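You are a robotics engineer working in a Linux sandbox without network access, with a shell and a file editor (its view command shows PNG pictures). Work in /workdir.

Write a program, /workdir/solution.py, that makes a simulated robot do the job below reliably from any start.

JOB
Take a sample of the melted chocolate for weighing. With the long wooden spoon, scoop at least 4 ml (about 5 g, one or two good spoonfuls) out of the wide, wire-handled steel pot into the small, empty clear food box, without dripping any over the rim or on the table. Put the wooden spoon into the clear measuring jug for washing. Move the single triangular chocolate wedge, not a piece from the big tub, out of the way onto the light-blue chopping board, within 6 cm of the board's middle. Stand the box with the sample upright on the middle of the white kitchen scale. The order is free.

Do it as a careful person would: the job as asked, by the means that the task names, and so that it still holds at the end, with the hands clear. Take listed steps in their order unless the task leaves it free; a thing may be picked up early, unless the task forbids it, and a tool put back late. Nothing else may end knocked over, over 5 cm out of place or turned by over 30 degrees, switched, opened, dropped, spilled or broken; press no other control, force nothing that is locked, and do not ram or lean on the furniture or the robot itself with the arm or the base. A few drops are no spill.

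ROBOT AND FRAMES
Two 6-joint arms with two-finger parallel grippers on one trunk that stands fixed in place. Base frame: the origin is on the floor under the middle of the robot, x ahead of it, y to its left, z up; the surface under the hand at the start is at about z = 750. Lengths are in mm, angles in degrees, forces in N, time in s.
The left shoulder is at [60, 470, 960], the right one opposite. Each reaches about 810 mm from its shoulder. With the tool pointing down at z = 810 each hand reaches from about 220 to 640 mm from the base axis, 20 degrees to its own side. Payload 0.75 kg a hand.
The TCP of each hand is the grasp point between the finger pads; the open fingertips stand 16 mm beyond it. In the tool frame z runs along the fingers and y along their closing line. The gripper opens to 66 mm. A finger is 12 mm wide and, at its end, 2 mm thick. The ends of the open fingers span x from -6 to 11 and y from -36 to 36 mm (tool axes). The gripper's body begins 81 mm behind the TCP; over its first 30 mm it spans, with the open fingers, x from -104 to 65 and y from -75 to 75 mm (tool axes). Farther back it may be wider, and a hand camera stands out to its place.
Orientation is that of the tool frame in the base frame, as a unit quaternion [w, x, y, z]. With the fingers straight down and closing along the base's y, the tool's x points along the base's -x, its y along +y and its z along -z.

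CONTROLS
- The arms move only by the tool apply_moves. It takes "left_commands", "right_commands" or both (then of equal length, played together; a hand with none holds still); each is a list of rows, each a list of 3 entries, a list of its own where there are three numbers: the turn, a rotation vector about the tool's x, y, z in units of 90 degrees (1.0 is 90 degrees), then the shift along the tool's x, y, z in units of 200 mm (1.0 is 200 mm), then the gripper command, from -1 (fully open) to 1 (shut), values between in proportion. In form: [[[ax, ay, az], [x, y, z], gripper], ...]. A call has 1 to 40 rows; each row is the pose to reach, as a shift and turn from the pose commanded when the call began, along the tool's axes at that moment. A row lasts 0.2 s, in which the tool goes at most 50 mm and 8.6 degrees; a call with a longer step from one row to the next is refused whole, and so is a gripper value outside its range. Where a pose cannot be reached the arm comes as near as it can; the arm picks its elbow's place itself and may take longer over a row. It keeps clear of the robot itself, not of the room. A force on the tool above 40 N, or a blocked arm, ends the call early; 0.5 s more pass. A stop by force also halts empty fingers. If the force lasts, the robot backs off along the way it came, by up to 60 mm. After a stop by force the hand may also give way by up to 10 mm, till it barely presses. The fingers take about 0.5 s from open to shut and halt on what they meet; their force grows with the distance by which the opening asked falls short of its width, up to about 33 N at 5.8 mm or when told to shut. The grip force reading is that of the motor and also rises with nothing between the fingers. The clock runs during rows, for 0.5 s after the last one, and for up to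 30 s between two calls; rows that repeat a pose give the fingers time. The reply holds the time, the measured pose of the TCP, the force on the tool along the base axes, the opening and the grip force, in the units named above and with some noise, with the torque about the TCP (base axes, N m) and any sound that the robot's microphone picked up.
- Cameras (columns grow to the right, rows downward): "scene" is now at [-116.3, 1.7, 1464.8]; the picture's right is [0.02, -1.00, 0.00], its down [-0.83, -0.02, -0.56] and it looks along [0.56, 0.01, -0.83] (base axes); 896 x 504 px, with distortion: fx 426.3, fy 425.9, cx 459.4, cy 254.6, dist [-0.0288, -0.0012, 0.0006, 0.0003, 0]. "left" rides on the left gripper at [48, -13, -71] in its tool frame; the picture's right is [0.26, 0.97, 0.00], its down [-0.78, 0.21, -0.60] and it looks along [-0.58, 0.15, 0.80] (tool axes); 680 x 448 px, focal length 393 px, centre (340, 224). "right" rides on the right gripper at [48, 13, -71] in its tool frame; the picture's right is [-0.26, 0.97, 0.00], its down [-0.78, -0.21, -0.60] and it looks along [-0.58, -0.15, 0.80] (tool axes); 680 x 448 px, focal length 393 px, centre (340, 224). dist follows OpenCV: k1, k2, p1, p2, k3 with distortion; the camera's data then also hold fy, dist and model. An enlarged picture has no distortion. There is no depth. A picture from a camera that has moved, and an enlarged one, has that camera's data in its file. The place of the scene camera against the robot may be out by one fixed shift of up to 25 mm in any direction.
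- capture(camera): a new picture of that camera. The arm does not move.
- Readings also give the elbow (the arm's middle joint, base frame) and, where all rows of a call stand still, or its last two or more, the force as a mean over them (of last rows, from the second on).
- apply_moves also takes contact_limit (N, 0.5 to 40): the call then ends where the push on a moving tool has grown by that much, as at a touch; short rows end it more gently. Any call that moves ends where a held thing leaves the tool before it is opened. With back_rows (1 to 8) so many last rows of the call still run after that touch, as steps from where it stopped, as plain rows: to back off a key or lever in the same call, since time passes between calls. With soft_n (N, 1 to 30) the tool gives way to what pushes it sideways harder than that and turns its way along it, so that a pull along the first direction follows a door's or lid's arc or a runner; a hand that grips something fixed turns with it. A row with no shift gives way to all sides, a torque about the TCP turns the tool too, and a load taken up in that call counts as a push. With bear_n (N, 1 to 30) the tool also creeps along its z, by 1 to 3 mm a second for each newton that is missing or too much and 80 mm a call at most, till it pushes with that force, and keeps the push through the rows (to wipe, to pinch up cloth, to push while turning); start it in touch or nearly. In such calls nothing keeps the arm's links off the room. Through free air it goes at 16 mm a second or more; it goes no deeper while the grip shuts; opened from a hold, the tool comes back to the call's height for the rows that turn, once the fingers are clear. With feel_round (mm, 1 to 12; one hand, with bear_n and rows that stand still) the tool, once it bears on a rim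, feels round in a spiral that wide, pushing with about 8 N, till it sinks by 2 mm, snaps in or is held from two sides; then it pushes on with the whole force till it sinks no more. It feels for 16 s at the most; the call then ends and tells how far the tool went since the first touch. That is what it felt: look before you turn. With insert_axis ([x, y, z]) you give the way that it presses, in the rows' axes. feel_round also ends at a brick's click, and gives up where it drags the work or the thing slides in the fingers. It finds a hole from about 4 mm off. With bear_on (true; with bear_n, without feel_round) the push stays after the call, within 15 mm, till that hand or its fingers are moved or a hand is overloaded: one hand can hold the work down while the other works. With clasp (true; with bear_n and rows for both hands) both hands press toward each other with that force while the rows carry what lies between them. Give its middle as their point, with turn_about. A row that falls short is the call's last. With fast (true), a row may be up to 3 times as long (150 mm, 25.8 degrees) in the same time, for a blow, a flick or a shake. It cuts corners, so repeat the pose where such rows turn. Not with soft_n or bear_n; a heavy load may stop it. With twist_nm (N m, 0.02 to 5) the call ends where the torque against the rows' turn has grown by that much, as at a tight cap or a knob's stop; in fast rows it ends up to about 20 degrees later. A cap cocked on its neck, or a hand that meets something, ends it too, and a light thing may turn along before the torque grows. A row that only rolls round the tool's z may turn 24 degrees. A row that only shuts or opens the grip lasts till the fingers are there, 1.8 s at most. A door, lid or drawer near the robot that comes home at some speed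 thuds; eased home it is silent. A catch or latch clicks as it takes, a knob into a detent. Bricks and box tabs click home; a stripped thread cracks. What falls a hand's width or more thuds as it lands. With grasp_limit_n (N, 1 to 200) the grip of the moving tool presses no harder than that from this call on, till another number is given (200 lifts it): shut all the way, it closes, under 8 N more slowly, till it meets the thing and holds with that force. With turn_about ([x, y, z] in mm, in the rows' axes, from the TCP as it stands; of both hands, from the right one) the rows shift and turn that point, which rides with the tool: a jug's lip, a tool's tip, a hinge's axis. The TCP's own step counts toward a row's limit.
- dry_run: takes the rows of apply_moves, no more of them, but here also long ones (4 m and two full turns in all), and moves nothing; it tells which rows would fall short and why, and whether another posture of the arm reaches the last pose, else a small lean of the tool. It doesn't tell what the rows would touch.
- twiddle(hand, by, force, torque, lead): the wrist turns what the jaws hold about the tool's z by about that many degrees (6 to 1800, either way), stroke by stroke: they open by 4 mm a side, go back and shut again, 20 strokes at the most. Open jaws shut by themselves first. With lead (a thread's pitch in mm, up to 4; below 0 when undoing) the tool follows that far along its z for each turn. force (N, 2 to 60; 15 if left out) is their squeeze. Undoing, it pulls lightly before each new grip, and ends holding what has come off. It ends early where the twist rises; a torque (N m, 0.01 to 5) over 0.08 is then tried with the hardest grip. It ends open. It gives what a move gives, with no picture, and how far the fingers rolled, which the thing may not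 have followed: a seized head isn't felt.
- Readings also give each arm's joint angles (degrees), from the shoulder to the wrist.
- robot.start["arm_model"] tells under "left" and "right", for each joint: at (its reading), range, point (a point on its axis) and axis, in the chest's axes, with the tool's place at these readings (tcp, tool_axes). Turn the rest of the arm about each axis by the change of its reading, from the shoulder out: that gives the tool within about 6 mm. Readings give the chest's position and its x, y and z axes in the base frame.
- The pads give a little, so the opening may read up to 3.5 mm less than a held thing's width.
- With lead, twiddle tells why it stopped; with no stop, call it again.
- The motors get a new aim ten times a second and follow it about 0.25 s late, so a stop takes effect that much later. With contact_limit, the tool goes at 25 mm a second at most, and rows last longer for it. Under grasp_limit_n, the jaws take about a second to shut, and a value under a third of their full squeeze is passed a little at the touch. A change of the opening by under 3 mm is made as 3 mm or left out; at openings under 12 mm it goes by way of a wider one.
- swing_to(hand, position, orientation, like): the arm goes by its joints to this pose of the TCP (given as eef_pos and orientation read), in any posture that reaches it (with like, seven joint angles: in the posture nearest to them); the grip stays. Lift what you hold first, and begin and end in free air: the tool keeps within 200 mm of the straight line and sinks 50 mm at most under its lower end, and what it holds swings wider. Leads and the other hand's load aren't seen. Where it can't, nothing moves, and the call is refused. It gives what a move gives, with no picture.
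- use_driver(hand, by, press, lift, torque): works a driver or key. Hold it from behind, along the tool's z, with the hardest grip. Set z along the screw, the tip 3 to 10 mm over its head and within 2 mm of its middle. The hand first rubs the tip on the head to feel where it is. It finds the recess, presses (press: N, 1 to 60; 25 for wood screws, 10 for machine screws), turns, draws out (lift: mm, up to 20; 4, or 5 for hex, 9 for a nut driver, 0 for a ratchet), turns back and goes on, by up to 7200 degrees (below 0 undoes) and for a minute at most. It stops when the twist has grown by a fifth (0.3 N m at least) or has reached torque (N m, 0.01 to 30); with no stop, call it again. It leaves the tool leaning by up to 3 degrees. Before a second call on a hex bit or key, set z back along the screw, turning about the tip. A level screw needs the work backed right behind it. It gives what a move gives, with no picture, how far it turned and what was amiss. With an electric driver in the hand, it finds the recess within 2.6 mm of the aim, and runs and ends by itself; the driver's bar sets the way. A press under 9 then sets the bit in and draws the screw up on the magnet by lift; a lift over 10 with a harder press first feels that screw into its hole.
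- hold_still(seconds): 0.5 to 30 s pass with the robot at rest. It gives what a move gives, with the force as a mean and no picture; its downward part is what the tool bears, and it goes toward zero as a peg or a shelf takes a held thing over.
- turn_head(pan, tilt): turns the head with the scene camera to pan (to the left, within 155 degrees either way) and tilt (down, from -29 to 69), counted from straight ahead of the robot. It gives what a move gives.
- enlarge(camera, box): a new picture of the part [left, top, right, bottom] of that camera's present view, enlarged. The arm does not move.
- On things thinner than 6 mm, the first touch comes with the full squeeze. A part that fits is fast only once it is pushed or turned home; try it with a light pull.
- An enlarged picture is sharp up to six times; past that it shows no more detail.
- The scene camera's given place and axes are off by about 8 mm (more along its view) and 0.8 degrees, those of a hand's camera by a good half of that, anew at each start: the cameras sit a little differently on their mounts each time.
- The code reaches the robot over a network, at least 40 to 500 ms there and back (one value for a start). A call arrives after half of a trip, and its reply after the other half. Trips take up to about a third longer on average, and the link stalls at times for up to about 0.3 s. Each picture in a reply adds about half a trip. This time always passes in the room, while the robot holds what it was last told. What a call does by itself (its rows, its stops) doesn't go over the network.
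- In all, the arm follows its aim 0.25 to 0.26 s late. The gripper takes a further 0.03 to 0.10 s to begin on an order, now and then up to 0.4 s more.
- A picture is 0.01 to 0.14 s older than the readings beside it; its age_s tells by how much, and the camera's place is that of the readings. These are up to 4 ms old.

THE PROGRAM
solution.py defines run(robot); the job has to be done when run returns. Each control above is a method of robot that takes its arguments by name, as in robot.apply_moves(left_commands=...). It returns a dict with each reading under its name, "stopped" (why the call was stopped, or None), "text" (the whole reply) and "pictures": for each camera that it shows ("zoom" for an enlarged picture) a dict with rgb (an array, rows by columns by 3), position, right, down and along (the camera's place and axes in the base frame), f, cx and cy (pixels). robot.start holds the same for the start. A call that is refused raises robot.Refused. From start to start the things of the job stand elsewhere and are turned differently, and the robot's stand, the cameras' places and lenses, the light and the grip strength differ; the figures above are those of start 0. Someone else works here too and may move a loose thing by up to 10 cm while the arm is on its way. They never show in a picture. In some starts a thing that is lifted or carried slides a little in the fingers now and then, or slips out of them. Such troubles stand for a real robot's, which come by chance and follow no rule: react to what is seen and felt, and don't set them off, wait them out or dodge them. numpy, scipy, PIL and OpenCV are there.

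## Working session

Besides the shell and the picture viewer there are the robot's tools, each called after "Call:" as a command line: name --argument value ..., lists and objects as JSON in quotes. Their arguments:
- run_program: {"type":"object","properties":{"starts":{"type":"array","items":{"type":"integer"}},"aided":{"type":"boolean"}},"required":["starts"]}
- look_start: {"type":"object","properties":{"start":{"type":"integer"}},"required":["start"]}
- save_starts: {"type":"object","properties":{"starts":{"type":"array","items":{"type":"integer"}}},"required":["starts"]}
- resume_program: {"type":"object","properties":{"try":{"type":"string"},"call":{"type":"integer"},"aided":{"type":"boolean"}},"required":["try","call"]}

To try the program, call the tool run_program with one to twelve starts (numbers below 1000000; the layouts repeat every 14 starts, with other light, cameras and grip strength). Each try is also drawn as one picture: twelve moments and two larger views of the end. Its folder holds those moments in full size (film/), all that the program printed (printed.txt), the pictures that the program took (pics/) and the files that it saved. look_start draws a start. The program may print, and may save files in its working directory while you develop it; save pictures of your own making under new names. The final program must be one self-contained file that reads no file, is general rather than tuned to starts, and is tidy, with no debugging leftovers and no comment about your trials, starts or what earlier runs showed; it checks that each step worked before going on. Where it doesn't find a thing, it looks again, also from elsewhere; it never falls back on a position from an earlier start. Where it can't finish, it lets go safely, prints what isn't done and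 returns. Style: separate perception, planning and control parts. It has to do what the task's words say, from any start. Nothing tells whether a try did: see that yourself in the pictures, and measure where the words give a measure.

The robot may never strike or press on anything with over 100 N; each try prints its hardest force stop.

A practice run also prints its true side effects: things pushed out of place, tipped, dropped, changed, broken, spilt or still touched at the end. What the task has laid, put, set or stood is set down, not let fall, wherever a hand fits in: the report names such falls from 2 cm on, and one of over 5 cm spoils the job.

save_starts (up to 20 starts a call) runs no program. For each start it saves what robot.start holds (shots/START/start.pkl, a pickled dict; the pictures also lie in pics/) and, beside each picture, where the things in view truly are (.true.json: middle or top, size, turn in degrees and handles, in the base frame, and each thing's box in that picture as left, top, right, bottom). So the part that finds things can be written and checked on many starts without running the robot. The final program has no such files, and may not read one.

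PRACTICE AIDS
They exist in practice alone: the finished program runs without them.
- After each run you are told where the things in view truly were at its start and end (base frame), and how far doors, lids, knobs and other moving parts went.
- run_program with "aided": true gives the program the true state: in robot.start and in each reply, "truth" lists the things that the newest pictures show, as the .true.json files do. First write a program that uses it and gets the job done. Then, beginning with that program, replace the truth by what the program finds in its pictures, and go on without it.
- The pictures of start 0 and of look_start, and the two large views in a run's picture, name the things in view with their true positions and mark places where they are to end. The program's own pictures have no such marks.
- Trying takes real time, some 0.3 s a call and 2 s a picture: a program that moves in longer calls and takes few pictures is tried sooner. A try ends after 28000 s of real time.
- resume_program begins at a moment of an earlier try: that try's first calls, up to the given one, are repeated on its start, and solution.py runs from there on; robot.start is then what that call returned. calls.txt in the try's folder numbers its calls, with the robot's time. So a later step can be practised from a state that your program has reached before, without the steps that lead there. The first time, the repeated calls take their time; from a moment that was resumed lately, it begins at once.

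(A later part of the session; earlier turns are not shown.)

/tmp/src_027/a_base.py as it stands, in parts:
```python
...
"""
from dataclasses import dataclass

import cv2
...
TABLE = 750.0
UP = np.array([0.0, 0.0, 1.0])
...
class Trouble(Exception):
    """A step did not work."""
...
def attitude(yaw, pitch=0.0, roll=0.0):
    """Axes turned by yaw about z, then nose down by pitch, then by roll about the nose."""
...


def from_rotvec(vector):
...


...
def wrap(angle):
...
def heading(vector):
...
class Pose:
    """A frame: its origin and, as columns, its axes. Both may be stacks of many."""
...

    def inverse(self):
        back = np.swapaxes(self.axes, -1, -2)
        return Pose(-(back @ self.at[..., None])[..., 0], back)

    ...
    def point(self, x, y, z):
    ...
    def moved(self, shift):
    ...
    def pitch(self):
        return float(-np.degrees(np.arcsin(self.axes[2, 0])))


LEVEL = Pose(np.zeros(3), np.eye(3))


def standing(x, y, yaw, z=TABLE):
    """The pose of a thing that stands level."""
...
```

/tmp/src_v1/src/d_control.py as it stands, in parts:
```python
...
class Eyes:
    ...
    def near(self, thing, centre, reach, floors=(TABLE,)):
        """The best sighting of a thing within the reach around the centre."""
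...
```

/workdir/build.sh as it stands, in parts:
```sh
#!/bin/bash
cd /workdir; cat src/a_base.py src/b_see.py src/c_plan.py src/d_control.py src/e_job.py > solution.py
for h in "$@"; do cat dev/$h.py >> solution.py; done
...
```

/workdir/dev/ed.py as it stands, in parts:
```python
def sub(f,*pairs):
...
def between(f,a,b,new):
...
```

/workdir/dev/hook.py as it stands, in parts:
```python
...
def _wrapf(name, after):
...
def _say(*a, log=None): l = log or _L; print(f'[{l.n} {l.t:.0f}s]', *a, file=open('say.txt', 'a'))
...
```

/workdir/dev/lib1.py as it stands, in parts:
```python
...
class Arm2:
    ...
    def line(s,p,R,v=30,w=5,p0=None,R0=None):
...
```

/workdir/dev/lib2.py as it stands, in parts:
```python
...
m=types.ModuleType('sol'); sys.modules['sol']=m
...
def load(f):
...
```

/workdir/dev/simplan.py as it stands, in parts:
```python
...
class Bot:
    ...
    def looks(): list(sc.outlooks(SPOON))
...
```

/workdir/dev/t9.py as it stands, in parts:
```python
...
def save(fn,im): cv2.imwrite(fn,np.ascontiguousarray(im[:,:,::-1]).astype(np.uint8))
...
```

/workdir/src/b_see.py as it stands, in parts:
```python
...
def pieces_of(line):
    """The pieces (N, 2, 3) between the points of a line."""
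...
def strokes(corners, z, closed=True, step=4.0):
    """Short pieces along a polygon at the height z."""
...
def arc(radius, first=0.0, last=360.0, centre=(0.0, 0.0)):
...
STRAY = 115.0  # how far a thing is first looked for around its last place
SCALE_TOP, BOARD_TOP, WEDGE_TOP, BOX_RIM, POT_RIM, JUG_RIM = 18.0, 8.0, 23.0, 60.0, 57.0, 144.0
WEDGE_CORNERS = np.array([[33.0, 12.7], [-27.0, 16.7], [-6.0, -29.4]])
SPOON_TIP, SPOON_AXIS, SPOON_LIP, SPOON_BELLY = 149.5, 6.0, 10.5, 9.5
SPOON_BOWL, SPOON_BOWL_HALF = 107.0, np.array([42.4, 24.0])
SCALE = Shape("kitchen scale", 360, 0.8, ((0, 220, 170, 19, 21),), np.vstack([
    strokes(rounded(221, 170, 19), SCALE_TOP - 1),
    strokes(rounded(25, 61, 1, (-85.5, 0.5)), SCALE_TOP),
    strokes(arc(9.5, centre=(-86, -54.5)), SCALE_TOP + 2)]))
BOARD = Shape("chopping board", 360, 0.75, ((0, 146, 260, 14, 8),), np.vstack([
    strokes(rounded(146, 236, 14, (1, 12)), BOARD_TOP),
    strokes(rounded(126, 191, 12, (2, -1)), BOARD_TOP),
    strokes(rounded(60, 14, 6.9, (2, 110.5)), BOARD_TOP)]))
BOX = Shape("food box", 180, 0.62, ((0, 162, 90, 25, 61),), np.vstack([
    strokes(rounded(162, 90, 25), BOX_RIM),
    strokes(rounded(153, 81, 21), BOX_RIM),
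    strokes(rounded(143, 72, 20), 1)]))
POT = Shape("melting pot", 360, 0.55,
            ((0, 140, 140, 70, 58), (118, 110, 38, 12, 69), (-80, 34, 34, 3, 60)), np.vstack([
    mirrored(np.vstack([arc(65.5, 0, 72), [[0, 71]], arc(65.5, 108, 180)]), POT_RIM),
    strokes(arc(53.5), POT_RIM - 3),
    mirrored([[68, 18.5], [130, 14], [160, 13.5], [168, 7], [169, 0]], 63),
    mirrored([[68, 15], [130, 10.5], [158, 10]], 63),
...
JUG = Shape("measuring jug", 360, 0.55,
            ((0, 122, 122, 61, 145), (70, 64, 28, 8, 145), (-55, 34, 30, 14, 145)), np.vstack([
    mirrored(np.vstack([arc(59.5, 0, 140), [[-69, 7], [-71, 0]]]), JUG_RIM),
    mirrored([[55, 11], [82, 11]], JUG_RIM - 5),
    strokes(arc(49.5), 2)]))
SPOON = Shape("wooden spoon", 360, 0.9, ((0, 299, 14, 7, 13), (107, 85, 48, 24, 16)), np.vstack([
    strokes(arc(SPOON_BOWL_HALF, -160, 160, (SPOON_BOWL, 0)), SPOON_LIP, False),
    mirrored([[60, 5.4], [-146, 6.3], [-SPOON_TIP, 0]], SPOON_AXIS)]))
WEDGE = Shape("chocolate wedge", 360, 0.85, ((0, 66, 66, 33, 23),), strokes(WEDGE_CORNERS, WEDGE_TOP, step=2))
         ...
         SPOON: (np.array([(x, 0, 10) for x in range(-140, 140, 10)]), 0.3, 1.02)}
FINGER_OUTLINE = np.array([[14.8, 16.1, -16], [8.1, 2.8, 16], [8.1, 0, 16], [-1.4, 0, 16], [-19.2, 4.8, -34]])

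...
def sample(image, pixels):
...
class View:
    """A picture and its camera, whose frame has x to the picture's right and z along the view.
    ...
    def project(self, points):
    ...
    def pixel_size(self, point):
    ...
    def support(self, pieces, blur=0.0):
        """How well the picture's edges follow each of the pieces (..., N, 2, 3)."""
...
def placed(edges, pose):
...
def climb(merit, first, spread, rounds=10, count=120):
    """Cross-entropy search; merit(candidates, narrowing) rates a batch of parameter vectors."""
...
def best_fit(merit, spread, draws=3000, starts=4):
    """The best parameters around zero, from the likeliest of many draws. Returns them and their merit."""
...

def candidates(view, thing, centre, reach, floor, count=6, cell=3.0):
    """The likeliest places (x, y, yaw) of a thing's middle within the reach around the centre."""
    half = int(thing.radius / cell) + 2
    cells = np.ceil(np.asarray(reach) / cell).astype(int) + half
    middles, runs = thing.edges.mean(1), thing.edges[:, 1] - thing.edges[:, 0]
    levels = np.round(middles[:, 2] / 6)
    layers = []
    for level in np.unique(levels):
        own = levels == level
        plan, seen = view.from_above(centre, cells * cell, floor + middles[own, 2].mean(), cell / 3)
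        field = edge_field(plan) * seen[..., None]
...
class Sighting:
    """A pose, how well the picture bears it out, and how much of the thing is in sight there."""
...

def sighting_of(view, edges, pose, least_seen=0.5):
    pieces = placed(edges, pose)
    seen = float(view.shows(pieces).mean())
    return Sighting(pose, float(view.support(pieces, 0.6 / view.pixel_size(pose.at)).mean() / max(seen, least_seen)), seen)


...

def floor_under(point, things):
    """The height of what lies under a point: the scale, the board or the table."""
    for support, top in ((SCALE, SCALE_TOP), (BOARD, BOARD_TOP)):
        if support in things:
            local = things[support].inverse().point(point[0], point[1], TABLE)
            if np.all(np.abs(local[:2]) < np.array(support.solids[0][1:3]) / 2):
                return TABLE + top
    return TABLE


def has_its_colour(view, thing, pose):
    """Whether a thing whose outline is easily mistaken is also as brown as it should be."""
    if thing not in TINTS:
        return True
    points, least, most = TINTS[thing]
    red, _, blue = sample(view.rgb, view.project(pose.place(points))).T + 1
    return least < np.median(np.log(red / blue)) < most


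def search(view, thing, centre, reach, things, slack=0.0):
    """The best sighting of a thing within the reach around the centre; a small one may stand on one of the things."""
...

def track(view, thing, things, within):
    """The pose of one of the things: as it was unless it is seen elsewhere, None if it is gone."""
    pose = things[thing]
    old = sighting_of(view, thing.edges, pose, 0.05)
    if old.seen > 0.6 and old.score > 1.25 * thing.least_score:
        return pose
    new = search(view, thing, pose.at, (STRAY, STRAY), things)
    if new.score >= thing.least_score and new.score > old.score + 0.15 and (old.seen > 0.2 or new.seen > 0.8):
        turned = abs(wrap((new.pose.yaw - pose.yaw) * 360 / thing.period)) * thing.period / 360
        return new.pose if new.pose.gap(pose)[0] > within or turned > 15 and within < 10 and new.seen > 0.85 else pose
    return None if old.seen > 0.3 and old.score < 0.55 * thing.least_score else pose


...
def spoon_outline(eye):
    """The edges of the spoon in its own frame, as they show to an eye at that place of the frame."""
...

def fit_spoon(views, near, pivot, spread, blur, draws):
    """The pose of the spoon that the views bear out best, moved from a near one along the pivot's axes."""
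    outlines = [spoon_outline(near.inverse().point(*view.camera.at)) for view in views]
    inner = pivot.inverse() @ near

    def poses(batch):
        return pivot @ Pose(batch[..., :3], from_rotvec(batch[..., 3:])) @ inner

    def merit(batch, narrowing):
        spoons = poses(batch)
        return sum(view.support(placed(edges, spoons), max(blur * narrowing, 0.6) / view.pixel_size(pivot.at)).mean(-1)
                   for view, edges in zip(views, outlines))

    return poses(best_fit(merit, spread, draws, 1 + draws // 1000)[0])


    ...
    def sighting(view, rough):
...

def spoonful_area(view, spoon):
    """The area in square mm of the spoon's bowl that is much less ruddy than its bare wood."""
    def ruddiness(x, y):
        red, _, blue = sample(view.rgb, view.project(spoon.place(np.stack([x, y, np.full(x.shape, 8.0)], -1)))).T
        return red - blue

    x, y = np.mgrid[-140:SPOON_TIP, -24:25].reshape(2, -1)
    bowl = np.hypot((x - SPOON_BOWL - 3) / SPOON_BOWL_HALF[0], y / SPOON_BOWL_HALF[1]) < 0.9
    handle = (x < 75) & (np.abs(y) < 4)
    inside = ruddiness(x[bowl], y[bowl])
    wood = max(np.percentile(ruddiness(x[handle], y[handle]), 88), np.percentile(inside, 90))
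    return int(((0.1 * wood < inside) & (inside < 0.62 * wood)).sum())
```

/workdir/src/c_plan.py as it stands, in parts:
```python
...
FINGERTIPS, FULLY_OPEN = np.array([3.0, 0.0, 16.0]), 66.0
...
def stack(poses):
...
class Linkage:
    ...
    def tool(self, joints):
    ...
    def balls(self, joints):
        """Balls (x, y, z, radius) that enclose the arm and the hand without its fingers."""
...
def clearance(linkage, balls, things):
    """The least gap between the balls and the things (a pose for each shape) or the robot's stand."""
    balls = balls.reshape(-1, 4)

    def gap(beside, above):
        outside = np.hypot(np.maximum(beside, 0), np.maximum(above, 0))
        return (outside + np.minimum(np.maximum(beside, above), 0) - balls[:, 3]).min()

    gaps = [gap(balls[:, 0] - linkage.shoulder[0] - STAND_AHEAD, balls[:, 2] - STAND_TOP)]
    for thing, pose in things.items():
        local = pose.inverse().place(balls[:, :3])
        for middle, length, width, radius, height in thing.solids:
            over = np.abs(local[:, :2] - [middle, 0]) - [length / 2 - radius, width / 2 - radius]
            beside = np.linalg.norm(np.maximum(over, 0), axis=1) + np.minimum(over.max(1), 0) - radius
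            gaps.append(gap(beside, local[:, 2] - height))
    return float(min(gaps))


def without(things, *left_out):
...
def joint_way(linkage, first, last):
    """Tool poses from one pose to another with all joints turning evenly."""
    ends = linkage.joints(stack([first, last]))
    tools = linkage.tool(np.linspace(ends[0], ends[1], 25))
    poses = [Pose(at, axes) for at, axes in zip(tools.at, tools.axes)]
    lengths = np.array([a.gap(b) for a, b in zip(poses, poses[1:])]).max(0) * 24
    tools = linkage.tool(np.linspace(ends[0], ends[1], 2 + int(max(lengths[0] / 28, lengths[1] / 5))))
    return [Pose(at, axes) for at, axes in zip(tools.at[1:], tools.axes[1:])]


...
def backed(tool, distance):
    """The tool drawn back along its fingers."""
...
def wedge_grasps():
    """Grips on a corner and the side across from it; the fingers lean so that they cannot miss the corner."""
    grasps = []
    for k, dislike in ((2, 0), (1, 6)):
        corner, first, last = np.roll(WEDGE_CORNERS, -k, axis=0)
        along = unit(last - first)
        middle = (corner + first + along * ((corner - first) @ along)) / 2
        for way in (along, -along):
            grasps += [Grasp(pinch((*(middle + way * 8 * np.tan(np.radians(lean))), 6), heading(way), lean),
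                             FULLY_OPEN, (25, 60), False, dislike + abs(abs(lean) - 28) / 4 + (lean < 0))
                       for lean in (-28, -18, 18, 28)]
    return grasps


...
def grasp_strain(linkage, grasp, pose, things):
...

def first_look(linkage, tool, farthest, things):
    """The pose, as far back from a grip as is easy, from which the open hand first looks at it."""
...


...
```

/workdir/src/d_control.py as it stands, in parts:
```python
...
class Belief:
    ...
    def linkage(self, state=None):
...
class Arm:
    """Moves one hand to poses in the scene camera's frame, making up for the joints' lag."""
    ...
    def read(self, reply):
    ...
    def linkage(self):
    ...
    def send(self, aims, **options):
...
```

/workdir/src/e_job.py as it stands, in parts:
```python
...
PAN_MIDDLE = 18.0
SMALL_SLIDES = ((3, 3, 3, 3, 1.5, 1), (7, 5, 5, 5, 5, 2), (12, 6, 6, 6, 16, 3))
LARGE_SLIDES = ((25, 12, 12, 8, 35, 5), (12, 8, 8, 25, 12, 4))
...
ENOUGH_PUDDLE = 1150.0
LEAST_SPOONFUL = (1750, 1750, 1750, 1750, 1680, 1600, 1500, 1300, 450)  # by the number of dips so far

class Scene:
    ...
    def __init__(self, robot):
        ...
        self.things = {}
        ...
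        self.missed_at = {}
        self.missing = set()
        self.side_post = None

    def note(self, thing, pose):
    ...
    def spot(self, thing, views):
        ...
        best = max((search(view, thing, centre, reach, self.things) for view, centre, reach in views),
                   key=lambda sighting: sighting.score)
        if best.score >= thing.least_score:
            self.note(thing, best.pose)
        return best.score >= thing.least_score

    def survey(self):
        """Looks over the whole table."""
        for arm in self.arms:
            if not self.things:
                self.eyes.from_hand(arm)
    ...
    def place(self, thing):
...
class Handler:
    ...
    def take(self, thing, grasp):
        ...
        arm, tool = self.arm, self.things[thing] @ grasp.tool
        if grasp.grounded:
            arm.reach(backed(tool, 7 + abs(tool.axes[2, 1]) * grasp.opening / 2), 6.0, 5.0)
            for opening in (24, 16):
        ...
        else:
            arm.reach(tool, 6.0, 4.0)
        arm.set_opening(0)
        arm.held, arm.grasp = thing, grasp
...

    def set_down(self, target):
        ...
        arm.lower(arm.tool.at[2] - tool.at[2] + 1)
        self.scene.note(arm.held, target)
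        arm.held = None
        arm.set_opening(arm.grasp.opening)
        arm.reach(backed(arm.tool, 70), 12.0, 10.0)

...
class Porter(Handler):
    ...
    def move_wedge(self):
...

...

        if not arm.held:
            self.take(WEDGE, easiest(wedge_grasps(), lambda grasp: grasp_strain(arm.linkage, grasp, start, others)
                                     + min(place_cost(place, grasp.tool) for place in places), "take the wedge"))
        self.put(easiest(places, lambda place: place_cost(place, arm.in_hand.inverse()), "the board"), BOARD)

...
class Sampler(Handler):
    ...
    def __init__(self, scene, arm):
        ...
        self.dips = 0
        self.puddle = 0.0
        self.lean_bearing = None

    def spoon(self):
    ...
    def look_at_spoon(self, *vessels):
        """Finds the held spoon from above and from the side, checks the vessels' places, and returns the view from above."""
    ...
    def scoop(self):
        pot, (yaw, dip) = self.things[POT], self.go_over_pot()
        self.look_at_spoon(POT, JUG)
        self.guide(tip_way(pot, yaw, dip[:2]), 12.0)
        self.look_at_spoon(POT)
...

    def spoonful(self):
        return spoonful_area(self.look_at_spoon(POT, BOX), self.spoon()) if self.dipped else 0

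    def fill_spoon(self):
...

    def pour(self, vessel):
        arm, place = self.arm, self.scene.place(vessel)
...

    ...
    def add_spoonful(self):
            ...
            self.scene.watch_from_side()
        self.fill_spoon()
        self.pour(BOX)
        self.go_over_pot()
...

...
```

```bash
cd /workdir; cp -r src /tmp/src_030; cat > /tmp/e1.py <<'E'
exec(open('/workdir/dev/ed.py').read())
f='/workdir/src/b_see.py'; s=open(f).read(); i=s.index('def spoonful_area'); open(f,'w').write(s[:i]+'''def bowl_ruddiness(view, spoon):
    """How much redder than blue each square mm of the spoon's bowl looks."""
    x, y = np.mgrid[-45:46, -24:25].reshape(2, -1)
    inside = np.hypot(x / SPOON_BOWL_HALF[0], y / SPOON_BOWL_HALF[1]) < 0.9
    points = np.stack([x + SPOON_BOWL + 3, y, np.full(x.shape, 8.0)], -1)[inside]
    red, _, blue = sample(view.rgb, view.project(spoon.place(points))).T
    return red - blue


def spoonful_area(view, spoon, wood):
    """The area in square mm of the spoon's bowl that is much less ruddy than bare wood."""
    part = bowl_ruddiness(view, spoon) / wood
    return int(((0.1 < part) & (part < 0.6)).sum())


''')
sub('src/e_job.py',
("LEAST_SPOONFUL = (1750, 1750, 1750, 1750, 1680, 1600, 1500, 1300, 450)  # by the number of dips so far","LEAST_SPOONFUL = (1780, 1780, 1780, 1700, 1600, 1500, 1300)  # after the first dip, the second, and so on"),
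("        self.puddle = 0.0\n","        self.wood = 1.0\n        self.puddle = 0.0\n"),
("        self.look_at_spoon(POT, JUG)\n","        above = self.look_at_spoon(POT, JUG)\n        self.wood = max(self.wood, np.percentile(bowl_ruddiness(above, self.spoon()), 70))\n"))
between('src/e_job.py','    def spoonful(self):','    def pour(self','''    def is_full(self):
        """Whether the spoonful will do; the more dips it has taken, the less is asked."""
        if not self.dipped:
            return False
        area = spoonful_area(self.look_at_spoon(POT, BOX), self.spoon(), self.wood)
        return self.dips > len(LEAST_SPOONFUL) or area >= LEAST_SPOONFUL[self.dips - 1]

''')
sub('src/e_job.py',("        self.fill_spoon()\n","        while not self.is_full():\n            self.scoop()\n"))

# leaning things
between('src/b_see.py','def floor_under','def has_its_colour','''def beside(solid, points):
    """How far the points, in a thing's frame, lie beside one of its solids."""
    middle, length, width, radius, _ = solid
    over = np.abs(points[..., :2] - [middle, 0]) - [length / 2 - radius, width / 2 - radius]
    return np.linalg.norm(np.maximum(over, 0), axis=-1) + np.minimum(over.max(-1), 0) - radius


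def floors_under(points, things, bearers=FLAT_TOPS):
    """The height of what lies under each of the points: the table, or the top or rim of one of the things."""
    heights = np.full(points.shape[:-1], TABLE)
    for thing, top, width in bearers:
        if thing in things:
            inward = -beside(thing.solids[0], things[thing].inverse().place(points))
            heights[(0 < inward) & (inward < width)] = TABLE + top
    return heights


def floor_under(point, things):
    return float(floors_under(np.array([[point[0], point[1], TABLE]]), things)[0])


''')
sub('src/b_see.py',
("FINGER_OUTLINE =","""# What a fallen thing may lie on (its height, and how far in from its outline that reaches), and at what pitch and roll.
FLAT_TOPS = ((BOARD, BOARD_TOP, np.inf), (SCALE, SCALE_TOP, np.inf))
RIMS = ((POT, POT_RIM, 17.0), (BOX, BOX_RIM, 6.0))
LEANINGS = {WEDGE: (FLAT_TOPS, np.vstack([arc(12.0)[:-1:10], arc(26.0)[:-1:6]])),
            BOX: (FLAT_TOPS, np.array([(0, 13), (0, -13), (8, 0), (-8, 0)])),
            SPOON: (RIMS, np.array([(-24, 0), (-16, 0), (14, 0), (26, 0)]))}
FINGER_OUTLINE ="""),
("""def candidates(view, thing, centre, reach, floor, count=6, cell=3.0):
    \"\"\"The likeliest places (x, y, yaw) of a thing's middle within the reach around the centre.\"\"\"
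""","""def candidates(view, thing, centre, reach, floor, count=6, cell=3.0):
    \"\"\"The likeliest places (x, y, yaw) of a thing's middle within the reach around the centre.\"\"\"
"""),
("def track(view",'''def search_leaning(view, thing, centre, reach, things):
    """The best sighting of a fallen thing that has come to rest partly on another."""
    bearers, tilts = LEANINGS[thing]
    sole = thing.edges[:, 0] * [1, 1, 0]

    def resting(batch):
        poses = Pose(batch[:, :3] * [1, 1, 0], attitude(batch[:, 2], batch[:, 3], batch[:, 4] * (thing is not SPOON)))
        points = poses.place(sole)
        return poses.moved(UP * (floors_under(points, things, bearers) - points[..., 2]).max(1, keepdims=True))

    def fit(first):
        def merit(batch, narrowing):
            poses = resting(batch)
            return view.support(placed(edges, poses), blur * narrowing).mean(-1) - 0.01 * (poses.at[:, 2] - TABLE)

        start = resting(first[None])[0]
        edges, blur = outline_from(thing, start.inverse().point(*view.camera.at)), 3.0 / view.pixel_size(start.at)
        best = climb(merit, first, [4, 4, np.degrees(4 / thing.radius), 5, 5], 12)
        return sighting_of(view, edges, resting(best[None])[0])

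    fits = []
    for pitch, roll in tilts:
        tilt = Pose(np.zeros(3), attitude(0, pitch, roll))
        tilted = replace(thing, period=360, edges=placed(thing.edges, tilt))
        floor = TABLE - tilt.place(sole)[:, 2].min()
        fits += [fit(np.array([*place, pitch, roll])) for place in candidates(view, tilted, centre[:2], reach, floor, 2)]
    return max((fit for fit in fits if fit.pose.leans and has_its_colour(view, thing, fit.pose)),
               key=lambda fit: fit.score, default=Sighting(LEVEL, 0.0, 0.0))


def track(view'''),
("""    new = search(view, thing, pose.at, (STRAY, STRAY), things)
    if new.score""","""    new = old if pose.leans else search(view, thing, pose.at, (STRAY, STRAY), things)
    if new.score"""),
("def fit_spoon(views",'''def wedge_outline(eye):
    """The same for the wedge, with the sides that face the eye."""
    pieces = [WEDGE.edges]
    for first, last in zip(WEDGE_CORNERS, np.roll(WEDGE_CORNERS, -1, axis=0)):
        if wrap(heading(eye[:2] - first) - heading(last - first)) < 0:
            pieces.append(strokes([first, last], 0, False, 2))
            pieces += [pieces_of(np.linspace((*corner, 0), (*corner, WEDGE_TOP), 8)) for corner in (first, last)]
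    return np.vstack(pieces)


def outline_from(thing, eye):
    return spoon_outline(eye) if thing is SPOON else wedge_outline(eye) if thing is WEDGE else thing.edges


def fit_spoon(views'''))
sub('src/a_base.py',("import dataclass\n","import dataclass, replace\n"),
("    def inverse(self):","""    def __getitem__(self, index):
        return Pose(self.at[index], self.axes[index])

    def inverse(self):"""),
("""        return float(-np.degrees(np.arcsin(self.axes[2, 0])))
""","""        return float(-np.degrees(np.arcsin(self.axes[2, 0])))

    @property
    def leans(self):
        return self.axes[2, 2] < np.cos(np.radians(5))
"""))
sub('src/c_plan.py',("""        for middle, length, width, radius, height in thing.solids:
            over = np.abs(local[:, :2] - [middle, 0]) - [length / 2 - radius, width / 2 - radius]
            beside = np.linalg.norm(np.maximum(over, 0), axis=1) + np.minimum(over.max(1), 0) - radius
            gaps.append(gap(beside, local[:, 2] - height))
""","""        gaps += [gap(beside(solid, local), local[:, 2] - solid[4]) for solid in thing.solids]
"""),("""    def gap(beside, above):
        outside = np.hypot(np.maximum(beside, 0), np.maximum(above, 0))
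        return (outside + np.minimum(np.maximum(beside, above), 0) - balls[:, 3]).min()
""","""    def gap(aside, above):
        outside = np.hypot(np.maximum(aside, 0), np.maximum(above, 0))
        return (outside + np.minimum(np.maximum(aside, above), 0) - balls[:, 3]).min()
"""),
("""    poses = [Pose(at, axes) for at, axes in zip(tools.at, tools.axes)]
    lengths = np.array([a.gap(b) for a, b in zip(poses, poses[1:])]).max(0) * 24
    tools = linkage.tool(np.linspace(ends[0], ends[1], 2 + int(max(lengths[0] / 28, lengths[1] / 5))))
    return [Pose(at, axes) for at, axes in zip(tools.at[1:], tools.axes[1:])]
""","""    lengths = np.array([tools[k].gap(tools[k + 1]) for k in range(24)]).max(0) * 24
    return list(linkage.tool(np.linspace(ends[0], ends[1], 2 + int(max(lengths[0] / 28, lengths[1] / 5)))))[1:]
"""))
E
python3 /tmp/e1.py; ./build.sh; cat dev/lib2.py; cat dev/mktracks.py | head -30; cat runs/030_start43/pics/034_zoom.json | head -c 600
```

```text
import sys, json, glob, os, pickle, numpy as np, cv2
from PIL import Image
import types
m=types.ModuleType('sol'); sys.modules['sol']=m
exec(compile(''.join(open(f'/workdir/src/{n}.py').read() for n in ('a_base','b_see','c_plan','d_control')),'sol','exec'),m.__dict__)
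globals().update({k:v for k,v in m.__dict__.items() if not k.startswith('__')})
np.set_printoptions(precision=2, suppress=True, linewidth=200)
def load(f):
    d=json.load(open(f.replace('.png','.json'))); d['rgb']=np.array(Image.open(f).convert('RGB')); return d
"""usage: mktracks.py rundir [n]; replays the run's own program and saves every call of track"""
import sys,os,types,pickle,numpy as np
sys.path.insert(0,'/workdir/dev'); from replay import Replay,Diverged
d=os.path.abspath(sys.argv[1]); src=open(d+'/solution.py').read()
w='/tmp/rp_'+os.path.basename(d); os.makedirs(w,exist_ok=True); os.chdir(w); os.system('rm -f *')
m=types.ModuleType('x'); sys.modules['x']=m; exec(compile(src,'solution.py','exec'),m.__dict__)
out=[]; P=lambda p:(p.at,p.axes) if p is not None else None
import cv2
tr=m.track
def track(v,thing,things,within):
    r=tr(v,thing,things,within); old=m.sighting_of(v,thing.edges,things[thing],0.05)
    out.append(dict(n=m._L.n,thing=thing.name,things={t.name:P(p) for t,p in things.items()},within=within,same=r is things[thing],res=P(r),truth=dict(m._L.truth),
      view=dict(rgb=v.rgb.astype(np.uint8),cam=P(v.camera),focal=v.focal,centre=v.centre,clear=np.packbits(v.clear>0.5))))
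    print(len(out)-1,m._L.n,thing.name,within,f'old {old.score:.2f}/{old.seen:.2f}','' if r is things[thing] else ('GONE' if r is None else f'MOVED {(r.at-things[thing].at).round()} {r.yaw-things[thing].yaw:.0f}'),flush=True)
    if len(sys.argv)>2 and len(out)>=int(sys.argv[2]): raise Diverged('enough')
    return r
m.track=track
try: m.run(Replay(d))
except Diverged as e: print('diverged',e)
except Exception as e: print('err',repr(e))
pickle.dump(out,open('/workdir/data/tracks_'+os.path.basename(d)+'.pkl','wb'))
{"position": [-114.5, -0.2, 1466.6], "right": [-0.0019, -1.0, 0.0], "down": [-0.8185, 0.0016, -0.5745], "along": [0.5745, -0.0011, -0.8185], "f": 841.0, "cx": 705.9, "cy": 298.2, "age_s": 0.041}
```

```bash
cd /workdir; export OMP_NUM_THREADS=1; cat > dev/tlean.py <<'E'
exec(open('/workdir/dev/lib2.py').read()); import time
def setting(run,wide):
    """things found in the wide pictures of a run"""
    vs=[View(load(f'{run}/pics/{w}_zoom.png')) for w in wide]; things={}
    s=search(vs[0],SCALE,(450,200),(260,220),{},slack=12.); fix=LEVEL.moved(UP*(TABLE-s.pose.at[2]))
    vs=[View(load(f'{run}/pics/{w}_zoom.png'),fix) for w in wide]
    for th,k in ((SCALE,0),(BOARD,0),(BOX,0),(POT,1)):
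        s=search(vs[k],th,((450,200),(430,-200))[k],(260,230),things)
        if s.score>th.least_score: things[th]=s.pose
    return fix,things
def draw(v,thing,s,col,im):
    e=placed(outline_from(thing,s.pose.inverse().point(*v.camera.at)),s.pose)
    for a,b in v.project(e.reshape(-1,3)).reshape(-1,2,2): cv2.line(im,tuple((a*16).astype(int).tolist()),tuple((b*16).astype(int).tolist()),col,1,cv2.LINE_AA,4)
def test(v,thing,centre,reach,things,half=70):
    t0=time.time(); f=search(v,thing,np.array(centre,float),reach,things); t1=time.time(); s=search_leaning(v,thing,np.array(centre,float),reach,without(things,thing)); t2=time.time()
    print(thing.name,f'flat {f.score:.2f}',f.pose.at.round(),f'{t1-t0:.1f}s | lean {s.score:.2f}',s.pose.at.round(),f'yaw {s.pose.yaw:.0f} tilt {np.degrees(np.arccos(s.pose.axes[2,2])):.0f} mid',s.pose.point(0,0,{WEDGE:11,BOX:30,SPOON:8}[thing]).round(),f'{t2-t1:.1f}s',flush=True)
    im=v.rgb.astype(np.uint8).copy()
    if f.score: draw(v,thing,f,(255,0,0),im)
    if s.score: draw(v,thing,s,(0,255,0),im)
    c=v.project(np.array([*centre[:2],765.])).astype(int); r=int(half/v.pixel_size(np.array([*centre[:2],765.])))
    im=cv2.copyMakeBorder(im,600,600,600,600,0)[c[1]+600-r:c[1]+600+r,c[0]+600-r:c[0]+600+r]
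    return cv2.resize(im,(450,450),interpolation=cv2.INTER_CUBIC)
if __name__=='__main__':
    run='/workdir/runs/030_start43'; fix,things=setting(run,('008','010')); print({t.name:p.at for t,p in things.items()},fix.at)
    ims=[]
    for n,reach in (('034_zoom',(115,115)),('038_zoom',(115,115)),('039_zoom',(200,200))):
        ims.append(test(View(load(f'{run}/pics/{n}.png'),fix),WEDGE,(550,220),reach,things))
    ims.append(test(View(load(f'{run}/pics/039_zoom.png'),fix),WEDGE,(600,420),(115,115),things,150))
    Image.fromarray(np.hstack(ims)).save('/tmp/m.png')
E
python3 dev/tlean.py; grep -n "TROUBLE" runs/021_start25/say.txt | cut -c1-60; ls runs/021_start25/pics | tail -60 | grep png | tr '\n' ' '
```

```text
{'kitchen scale': array([409.03, 294.47, 750.  ]), 'chopping board': array([656.15, 208.15, 750.  ]), 'food box': array([460.33, 118.56, 750.  ]), 'melting pot': array([487.64, -55.29, 750.  ])} [  0.     0.   -11.21]
chocolate wedge flat 0.63 [536. 107. 750.] 0.1s | lean 0.74 [541. 220. 759.] yaw -94 tilt 23 mid [545. 218. 769.] 2.2s
chocolate wedge flat 0.60 [534. 107. 750.] 0.1s | lean 0.74 [541. 219. 759.] yaw -94 tilt 23 mid [545. 218. 769.] 2.2s
chocolate wedge flat 0.68 [661.  46. 750.] 0.1s | lean 0.74 [541. 220. 759.] yaw -94 tilt 23 mid [545. 218. 769.] 3.7s
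chocolate wedge flat 0.00 [0. 0. 0.] 0.1s | lean 0.00 [0. 0. 0.] yaw 0 tilt 0 mid [ 0.  0. 11.] 2.2s
53:[199 343s] TROUBLE Trouble('the right arm was stopped: st
55:[207 352s] TROUBLE Trouble('no free way to free the spoon
57:[210 352s] TROUBLE Trouble('no free way to free the spoon
59:[213 352s] TROUBLE Trouble('no free way to free the spoon
61:[216 352s] TROUBLE Trouble('no free way to free the spoon
63:[219 352s] TROUBLE Trouble('no free way to free the spoon
65:[222 352s] TROUBLE Trouble('no free way to free the spoon
67:[225 352s] TROUBLE Trouble('no free way to free the spoon
69:[228 352s] TROUBLE Trouble('no free way to free the spoon
78:[254 469s] TROUBLE Trouble('the left arm was stopped: out
253_zoom.png 254_zoom.png 255_zoom.png 256_zoom.png 258_zoom.png 259_zoom.png 260_zoom.png 261_zoom.png 262_zoom.png 263_zoom.png 264_zoom.png 265_zoom.png 266_zoom.png 268_zoom.png 269_zoom.png 271_zoom.png 272_zoom.png 273_zoom.png 274_zoom.png 278_zoom.png 279_left.png 281_left.png 288_zoom.png 302_zoom.png 303_zoom.png 304_zoom.png 305_zoom.png 306_zoom.png 307_zoom.png 308_zoom.png 
```

View /tmp/m.png

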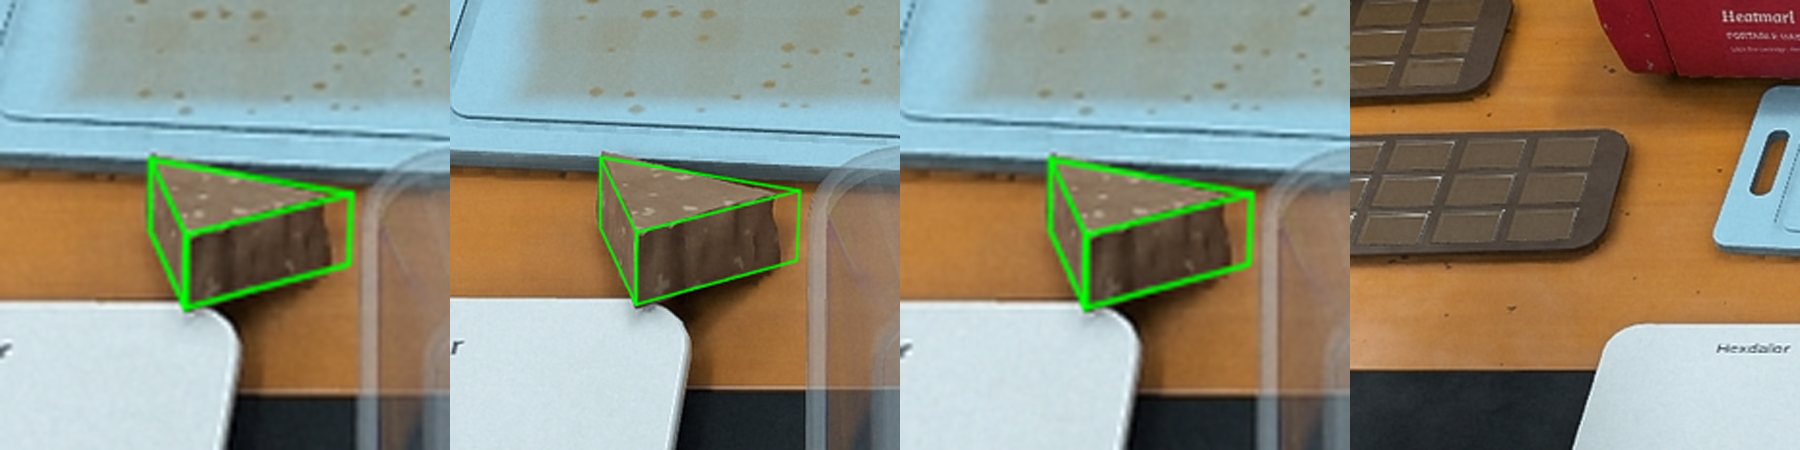

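```bash
cd /workdir; export OMP_NUM_THREADS=1; cat > /tmp/t.py <<'E'
exec(open('/workdir/dev/tlean.py').read().split("if __name__")[0])
run='/workdir/runs/030_start43'; fix,things=setting(run,('008','010'))
v=View(load(f'{run}/pics/038_zoom.png'),fix)
so=m.sighting_of
def s2(*a):
    r=so(*a)
    if np.linalg.norm(r.pose.at[:2]-(545,218))<20: print(f'{r.score:.2f}',r.pose.at.round(),round(r.pose.yaw),round(np.degrees(np.arccos(r.pose.axes[2,2]))))
    return r
m.sighting_of=s2
s=search_leaning(v,WEDGE,np.array([550,220.]),(115,115),things)
ims=[]
for k in (0,120,240):
    p=s.pose@standing(0,0,k,0.); e=wedge_outline(p.inverse().point(*v.camera.at))
    def poses(b): return p@Pose(b[...,:3],from_rotvec(b[...,3:]))
    b,sc=best_fit(lambda b,n:v.support(placed(e,poses(b)),3*n/v.pixel_size(p.at)).mean(-1),(4,4,2,6,6,8))
    q=poses(b); r=so(v,e,q); print(k,r.score,q.at,q.yaw,np.degrees(np.arccos(q.axes[2,2])),so(v,WEDGE.edges,q).score)
    im=v.rgb.astype(np.uint8).copy(); draw(v,WEDGE,r,(0,255,0),im); c=v.project(p.at).astype(int); ims.append(cv2.resize(im[c[1]-70:c[1]+50,c[0]-60:c[0]+60],(480,480),interpolation=cv2.INTER_CUBIC))
Image.fromarray(np.hstack(ims)).save('/tmp/m.png')
E
python3 /tmp/t.py
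```

```text
0.73 [541. 217. 759.] -96 21
0.74 [541. 219. 759.] -94 23
0 0.7396852162547084 [539.75 219.04 759.79] -93.93166874871312 22.512087941007618 0.7119568878195988
120 0.8248553404150496 [539.4  221.35 759.76] 26.720874799055707 24.230518957694596 0.8409531196433028
240 0.7725597520780264 [537.02 220.42 759.75] 149.6088342430008 28.927529453254543 0.7221763454630026
```

View /tmp/m.png

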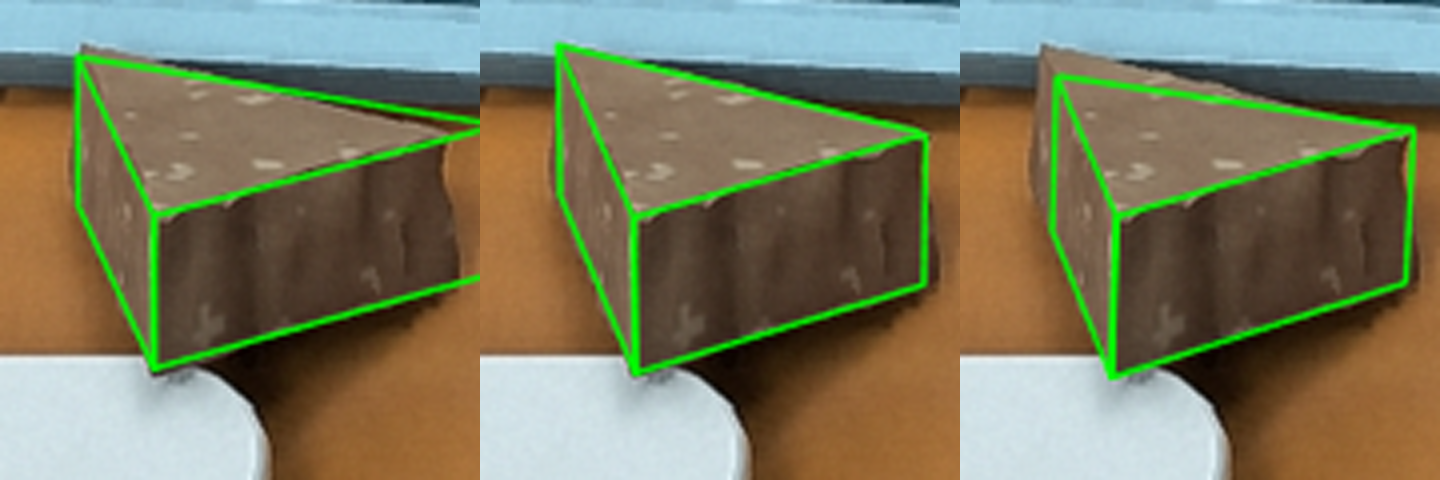

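```bash
cd /workdir; export OMP_NUM_THREADS=1; cat > /tmp/e2.py <<'E'
exec(open('/workdir/dev/ed.py').read())
between('src/b_see.py','def search_leaning','def track(view','''def search_leaning(view, thing, centre, reach, things):
    """The best sighting of a fallen thing that has come to rest partly on another."""
    bearers, tilts = LEANINGS[thing]
    sole = thing.edges[:, 0] * [1, 1, 0]

    def resting(batch):
        poses = Pose(batch[:, :3] * [1, 1, 0], attitude(batch[:, 2], batch[:, 3], batch[:, 4] * (thing is not SPOON)))
        points = poses.place(sole)
        return poses.moved(UP * (floors_under(points, things, bearers) - points[..., 2]).max(1, keepdims=True))

    def fit(near):
        def merit(batch, narrowing):
            poses = resting(batch)
            return view.support(placed(edges, poses), blur * narrowing).mean(-1) - 0.01 * (poses.at[:, 2] - TABLE)

        edges, blur = outline_from(thing, near.inverse().point(*view.camera.at)), 3.0 / view.pixel_size(near.at)
        first = (*near.at[:2], *Rotation.from_matrix(near.axes).as_euler("ZYX", degrees=True))
        best = climb(merit, first, [4, 4, np.degrees(4 / thing.radius), 5, 5], 12)
        return sighting_of(view, edges, resting(best[None])[0])

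    def best_of(poses):
        fits = [fit(pose) for pose in poses]
        return max((fit for fit in fits if fit.pose.leans and has_its_colour(view, thing, fit.pose)),
                   key=lambda fit: fit.score, default=NOT_SEEN)

    guesses = []
    for pitch, roll in tilts:
        tilt = Pose(np.zeros(3), attitude(0, pitch, roll))
        floor = TABLE - tilt.place(sole)[:, 2].min()
        places = candidates(view, replace(thing, period=360, edges=placed(thing.edges, tilt)), centre[:2], reach, floor, 16)
        poses = [standing(*place, floor) @ tilt for place in places]
        guesses += [pose for pose in poses if has_its_colour(view, thing, pose)][:2]
    best = best_of(guesses)
    if thing is WEDGE and best.score:
        best = best_of([best.pose @ standing(0, 0, yaw, 0) for yaw in range(0, 360, 120) for _ in range(1)])
    return best


''')
sub('src/b_see.py',(" for _ in range(1)]","]"),("default=Sighting(LEVEL, 0.0, 0.0))","default=NOT_SEEN)"),
("def sighting_of(","NOT_SEEN = Sighting(LEVEL, 0.0, 0.0)\n\n\ndef sighting_of("))
sub('src/e_job.py',("        self.missing = set()\n","        self.missing = set()\n        self.fallen = set()\n"),
("""                   key=lambda sighting: sighting.score)
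        if best.score >= thing.least_score:
            self.note(thing, best.pose)
        return best.score >= thing.least_score
""","""                   key=lambda sighting: sighting.score)
        if thing in self.fallen and best.score < 1.25 * thing.least_score:
            for view, _, _ in views:
                leaning = search_leaning(view, thing, self.last_seen[thing], (STRAY, STRAY), without(self.things, thing))
                best = max(best, replace(leaning, score=leaning.score * LEANING_WEIGHT[thing]), key=lambda sighting: sighting.score)
        if best.score >= thing.least_score:
            self.note(thing, best.pose)
        return best.score >= thing.least_score
"""),
("            arm.held = None\n        if arm.held is SPOON:","            self.scene.fallen.add(arm.held)\n            arm.held = None\n        if arm.held is SPOON:"),
("        self.scene.note(arm.held, target)\n","        self.scene.note(arm.held, target)\n        self.scene.fallen.discard(arm.held)\n"),
("        if grasp.grounded:\n","        if grasp.grounded and not self.things[thing].leans:\n"),
("            arm.reach(tool, 6.0, 4.0)\n","            arm.reach(backed(tool, -5 * grasp.grounded), 6.0, 4.0)\n"),
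("""lambda grasp: grasp_strain(arm.linkage, grasp, start, others)
""","""lambda grasp: grasp_strain(arm.linkage, grasp, start, others)
                                     + 8 * fingers_sunk(grasp, start, self.things)
"""),
("SMALL_SLIDES =","LEANING_WEIGHT = {WEDGE: 1.25, BOX: 0.92, SPOON: 0.95}\nSMALL_SLIDES ="))
sub('src/c_plan.py',("for k, dislike in ((2, 0), (1, 6)):","for k, dislike in ((2, 0), (1, 6), (0, 20)):"),
("""heading(way), lean),
                             FULLY_OPEN, (25, 60), False, dislike + abs(abs(lean) - 28) / 4 + (lean < 0))
                       for lean in (-28, -18, 18, 28)]""","""heading(way), lean),
                             FULLY_OPEN, (25, 60), False, dislike + abs(abs(lean) - 28) / 4 + (lean < 0) + 3 * (height - 6))
                       for lean in (-28, -18, 18, 28) for height in (6, 12)]"""),
("(*(middle + way * 8 * np.tan(np.radians(lean))), 6)","(*(middle + way * (11 - height / 2) * np.tan(np.radians(lean))), height)"),
("def first_look(",'''def fingers_sunk(grasp, pose, things):
    """How deep the open fingers would go into what lies under and beside the thing that they take."""
    tips = [(x, side * (grasp.opening / 2 + out), z) for x in (-5, 10) for side in (-1, 1) for out, z in ((3, 16), (11, 0))]
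    points = (pose @ grasp.tool).place(tips)
    return max(0.0, (floors_under(points, things) - points[:, 2]).max())


def first_look('''))
E
python3 /tmp/e2.py; python3 dev/tlean.py
cat > dev/drops.py <<'E'

# ==== practice only: lets things fall at awkward places ====
_rng = np.random.default_rng(int(_tm.time())); _left = {WEDGE: 2, BOX: 2, SPOON: 1}
_fol = Arm.follow
def _follow(s, tools):
    th = s.held
    if th and _left[th] and len(tools) > 3:
        things = _J[0].scene.things; ok = []
        for k, t in enumerate(tools):
            p = t @ s.in_hand; f = floors_under(p.place(th.edges[:, 0] * [0.8, 0.8, 0]), things); c = floor_under(p.at, things)
            if th is SPOON: good = p.point(SPOON_TIP, 0, 0)[2] < TABLE + _DROP_Z and _J[0].sampler.wood > 1
            else: good = (f > c).mean() > 0.08
            if good: ok.append(k)
        if ok:
            k = int(_rng.choice(ok)); _left[th] -= 1; _fol(s, tools[:k + 1]); s.opening = min(66, s.width + 25); s.send([s.aim] * 3); s.opening = 66
            s.send([s.aim] * 3); s.send([s.aim]); _say('DROPPED', th.name); raise Trouble('dropped')
    _fol(s, tools)
Arm.follow = _follow; _DROP_Z = _rng.uniform(40, 100)
_sl = search_leaning
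def search_leaning(v, th, *a):
    r = _sl(v, th, *a); _say('leaning', th.name, round(r.score, 2), r.pose.point(0, 0, {WEDGE: 11, BOX: 30, SPOON: 8}[th]), round(r.pose.yaw), 'tilt', round(np.degrees(np.arccos(r.pose.axes[2, 2]))), 'flat', round(_F[-1].score, 2), _F[-1].pose.at); return r
_F = []; _wrapf('search', lambda r, *a, **k: _F.append(r))
E
cat dev/nosample.py; python3 dev/simplan.py 2>&1 | tail -16 | cut -c1-200
```

```text
{'kitchen scale': array([409.03, 294.47, 750.  ]), 'chopping board': array([656.15, 208.15, 750.  ]), 'food box': array([460.33, 118.56, 750.  ]), 'melting pot': array([487.64, -55.29, 750.  ])} [  0.     0.   -11.21]
chocolate wedge flat 0.63 [536. 107. 750.] 0.1s | lean 0.80 [542. 223. 757.] yaw 27 tilt 25 mid [546. 221. 767.] 2.4s
chocolate wedge flat 0.60 [534. 107. 750.] 0.1s | lean 0.83 [542. 222. 757.] yaw 27 tilt 24 mid [546. 221. 768.] 2.5s
chocolate wedge flat 0.68 [661.  46. 750.] 0.1s | lean 0.76 [651.  48. 752.] yaw 6 tilt 8 mid [652.  47. 763.] 4.1s
chocolate wedge flat 0.00 [0. 0. 0.] 0.1s | lean 0.76 [587. 409. 765.] yaw 88 tilt 35 mid [593. 410. 774.] 2.6s
def _run(robot):
    job = Job(robot); job.survey()
    job.achieve(job.wedge_is_placed, job.move_wedge, job.left)
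    job.achieve(job.box_is_placed, job.weigh_box, job.left)
Traceback (most recent call last):
  File "/workdir/dev/simplan.py", line 58, in <module>
    for s in range(14): dry(s)
                        ~~~^^^
  File "/workdir/dev/simplan.py", line 51, in dry
    try: f()
         ~^^
  File "<string>", line 1743, in add_spoonful
  File "<string>", line 1697, in scoop
  File "<string>", line 653, in bowl_ruddiness
AttributeError: 'NoneType' object has no attribute 'rgb'
```

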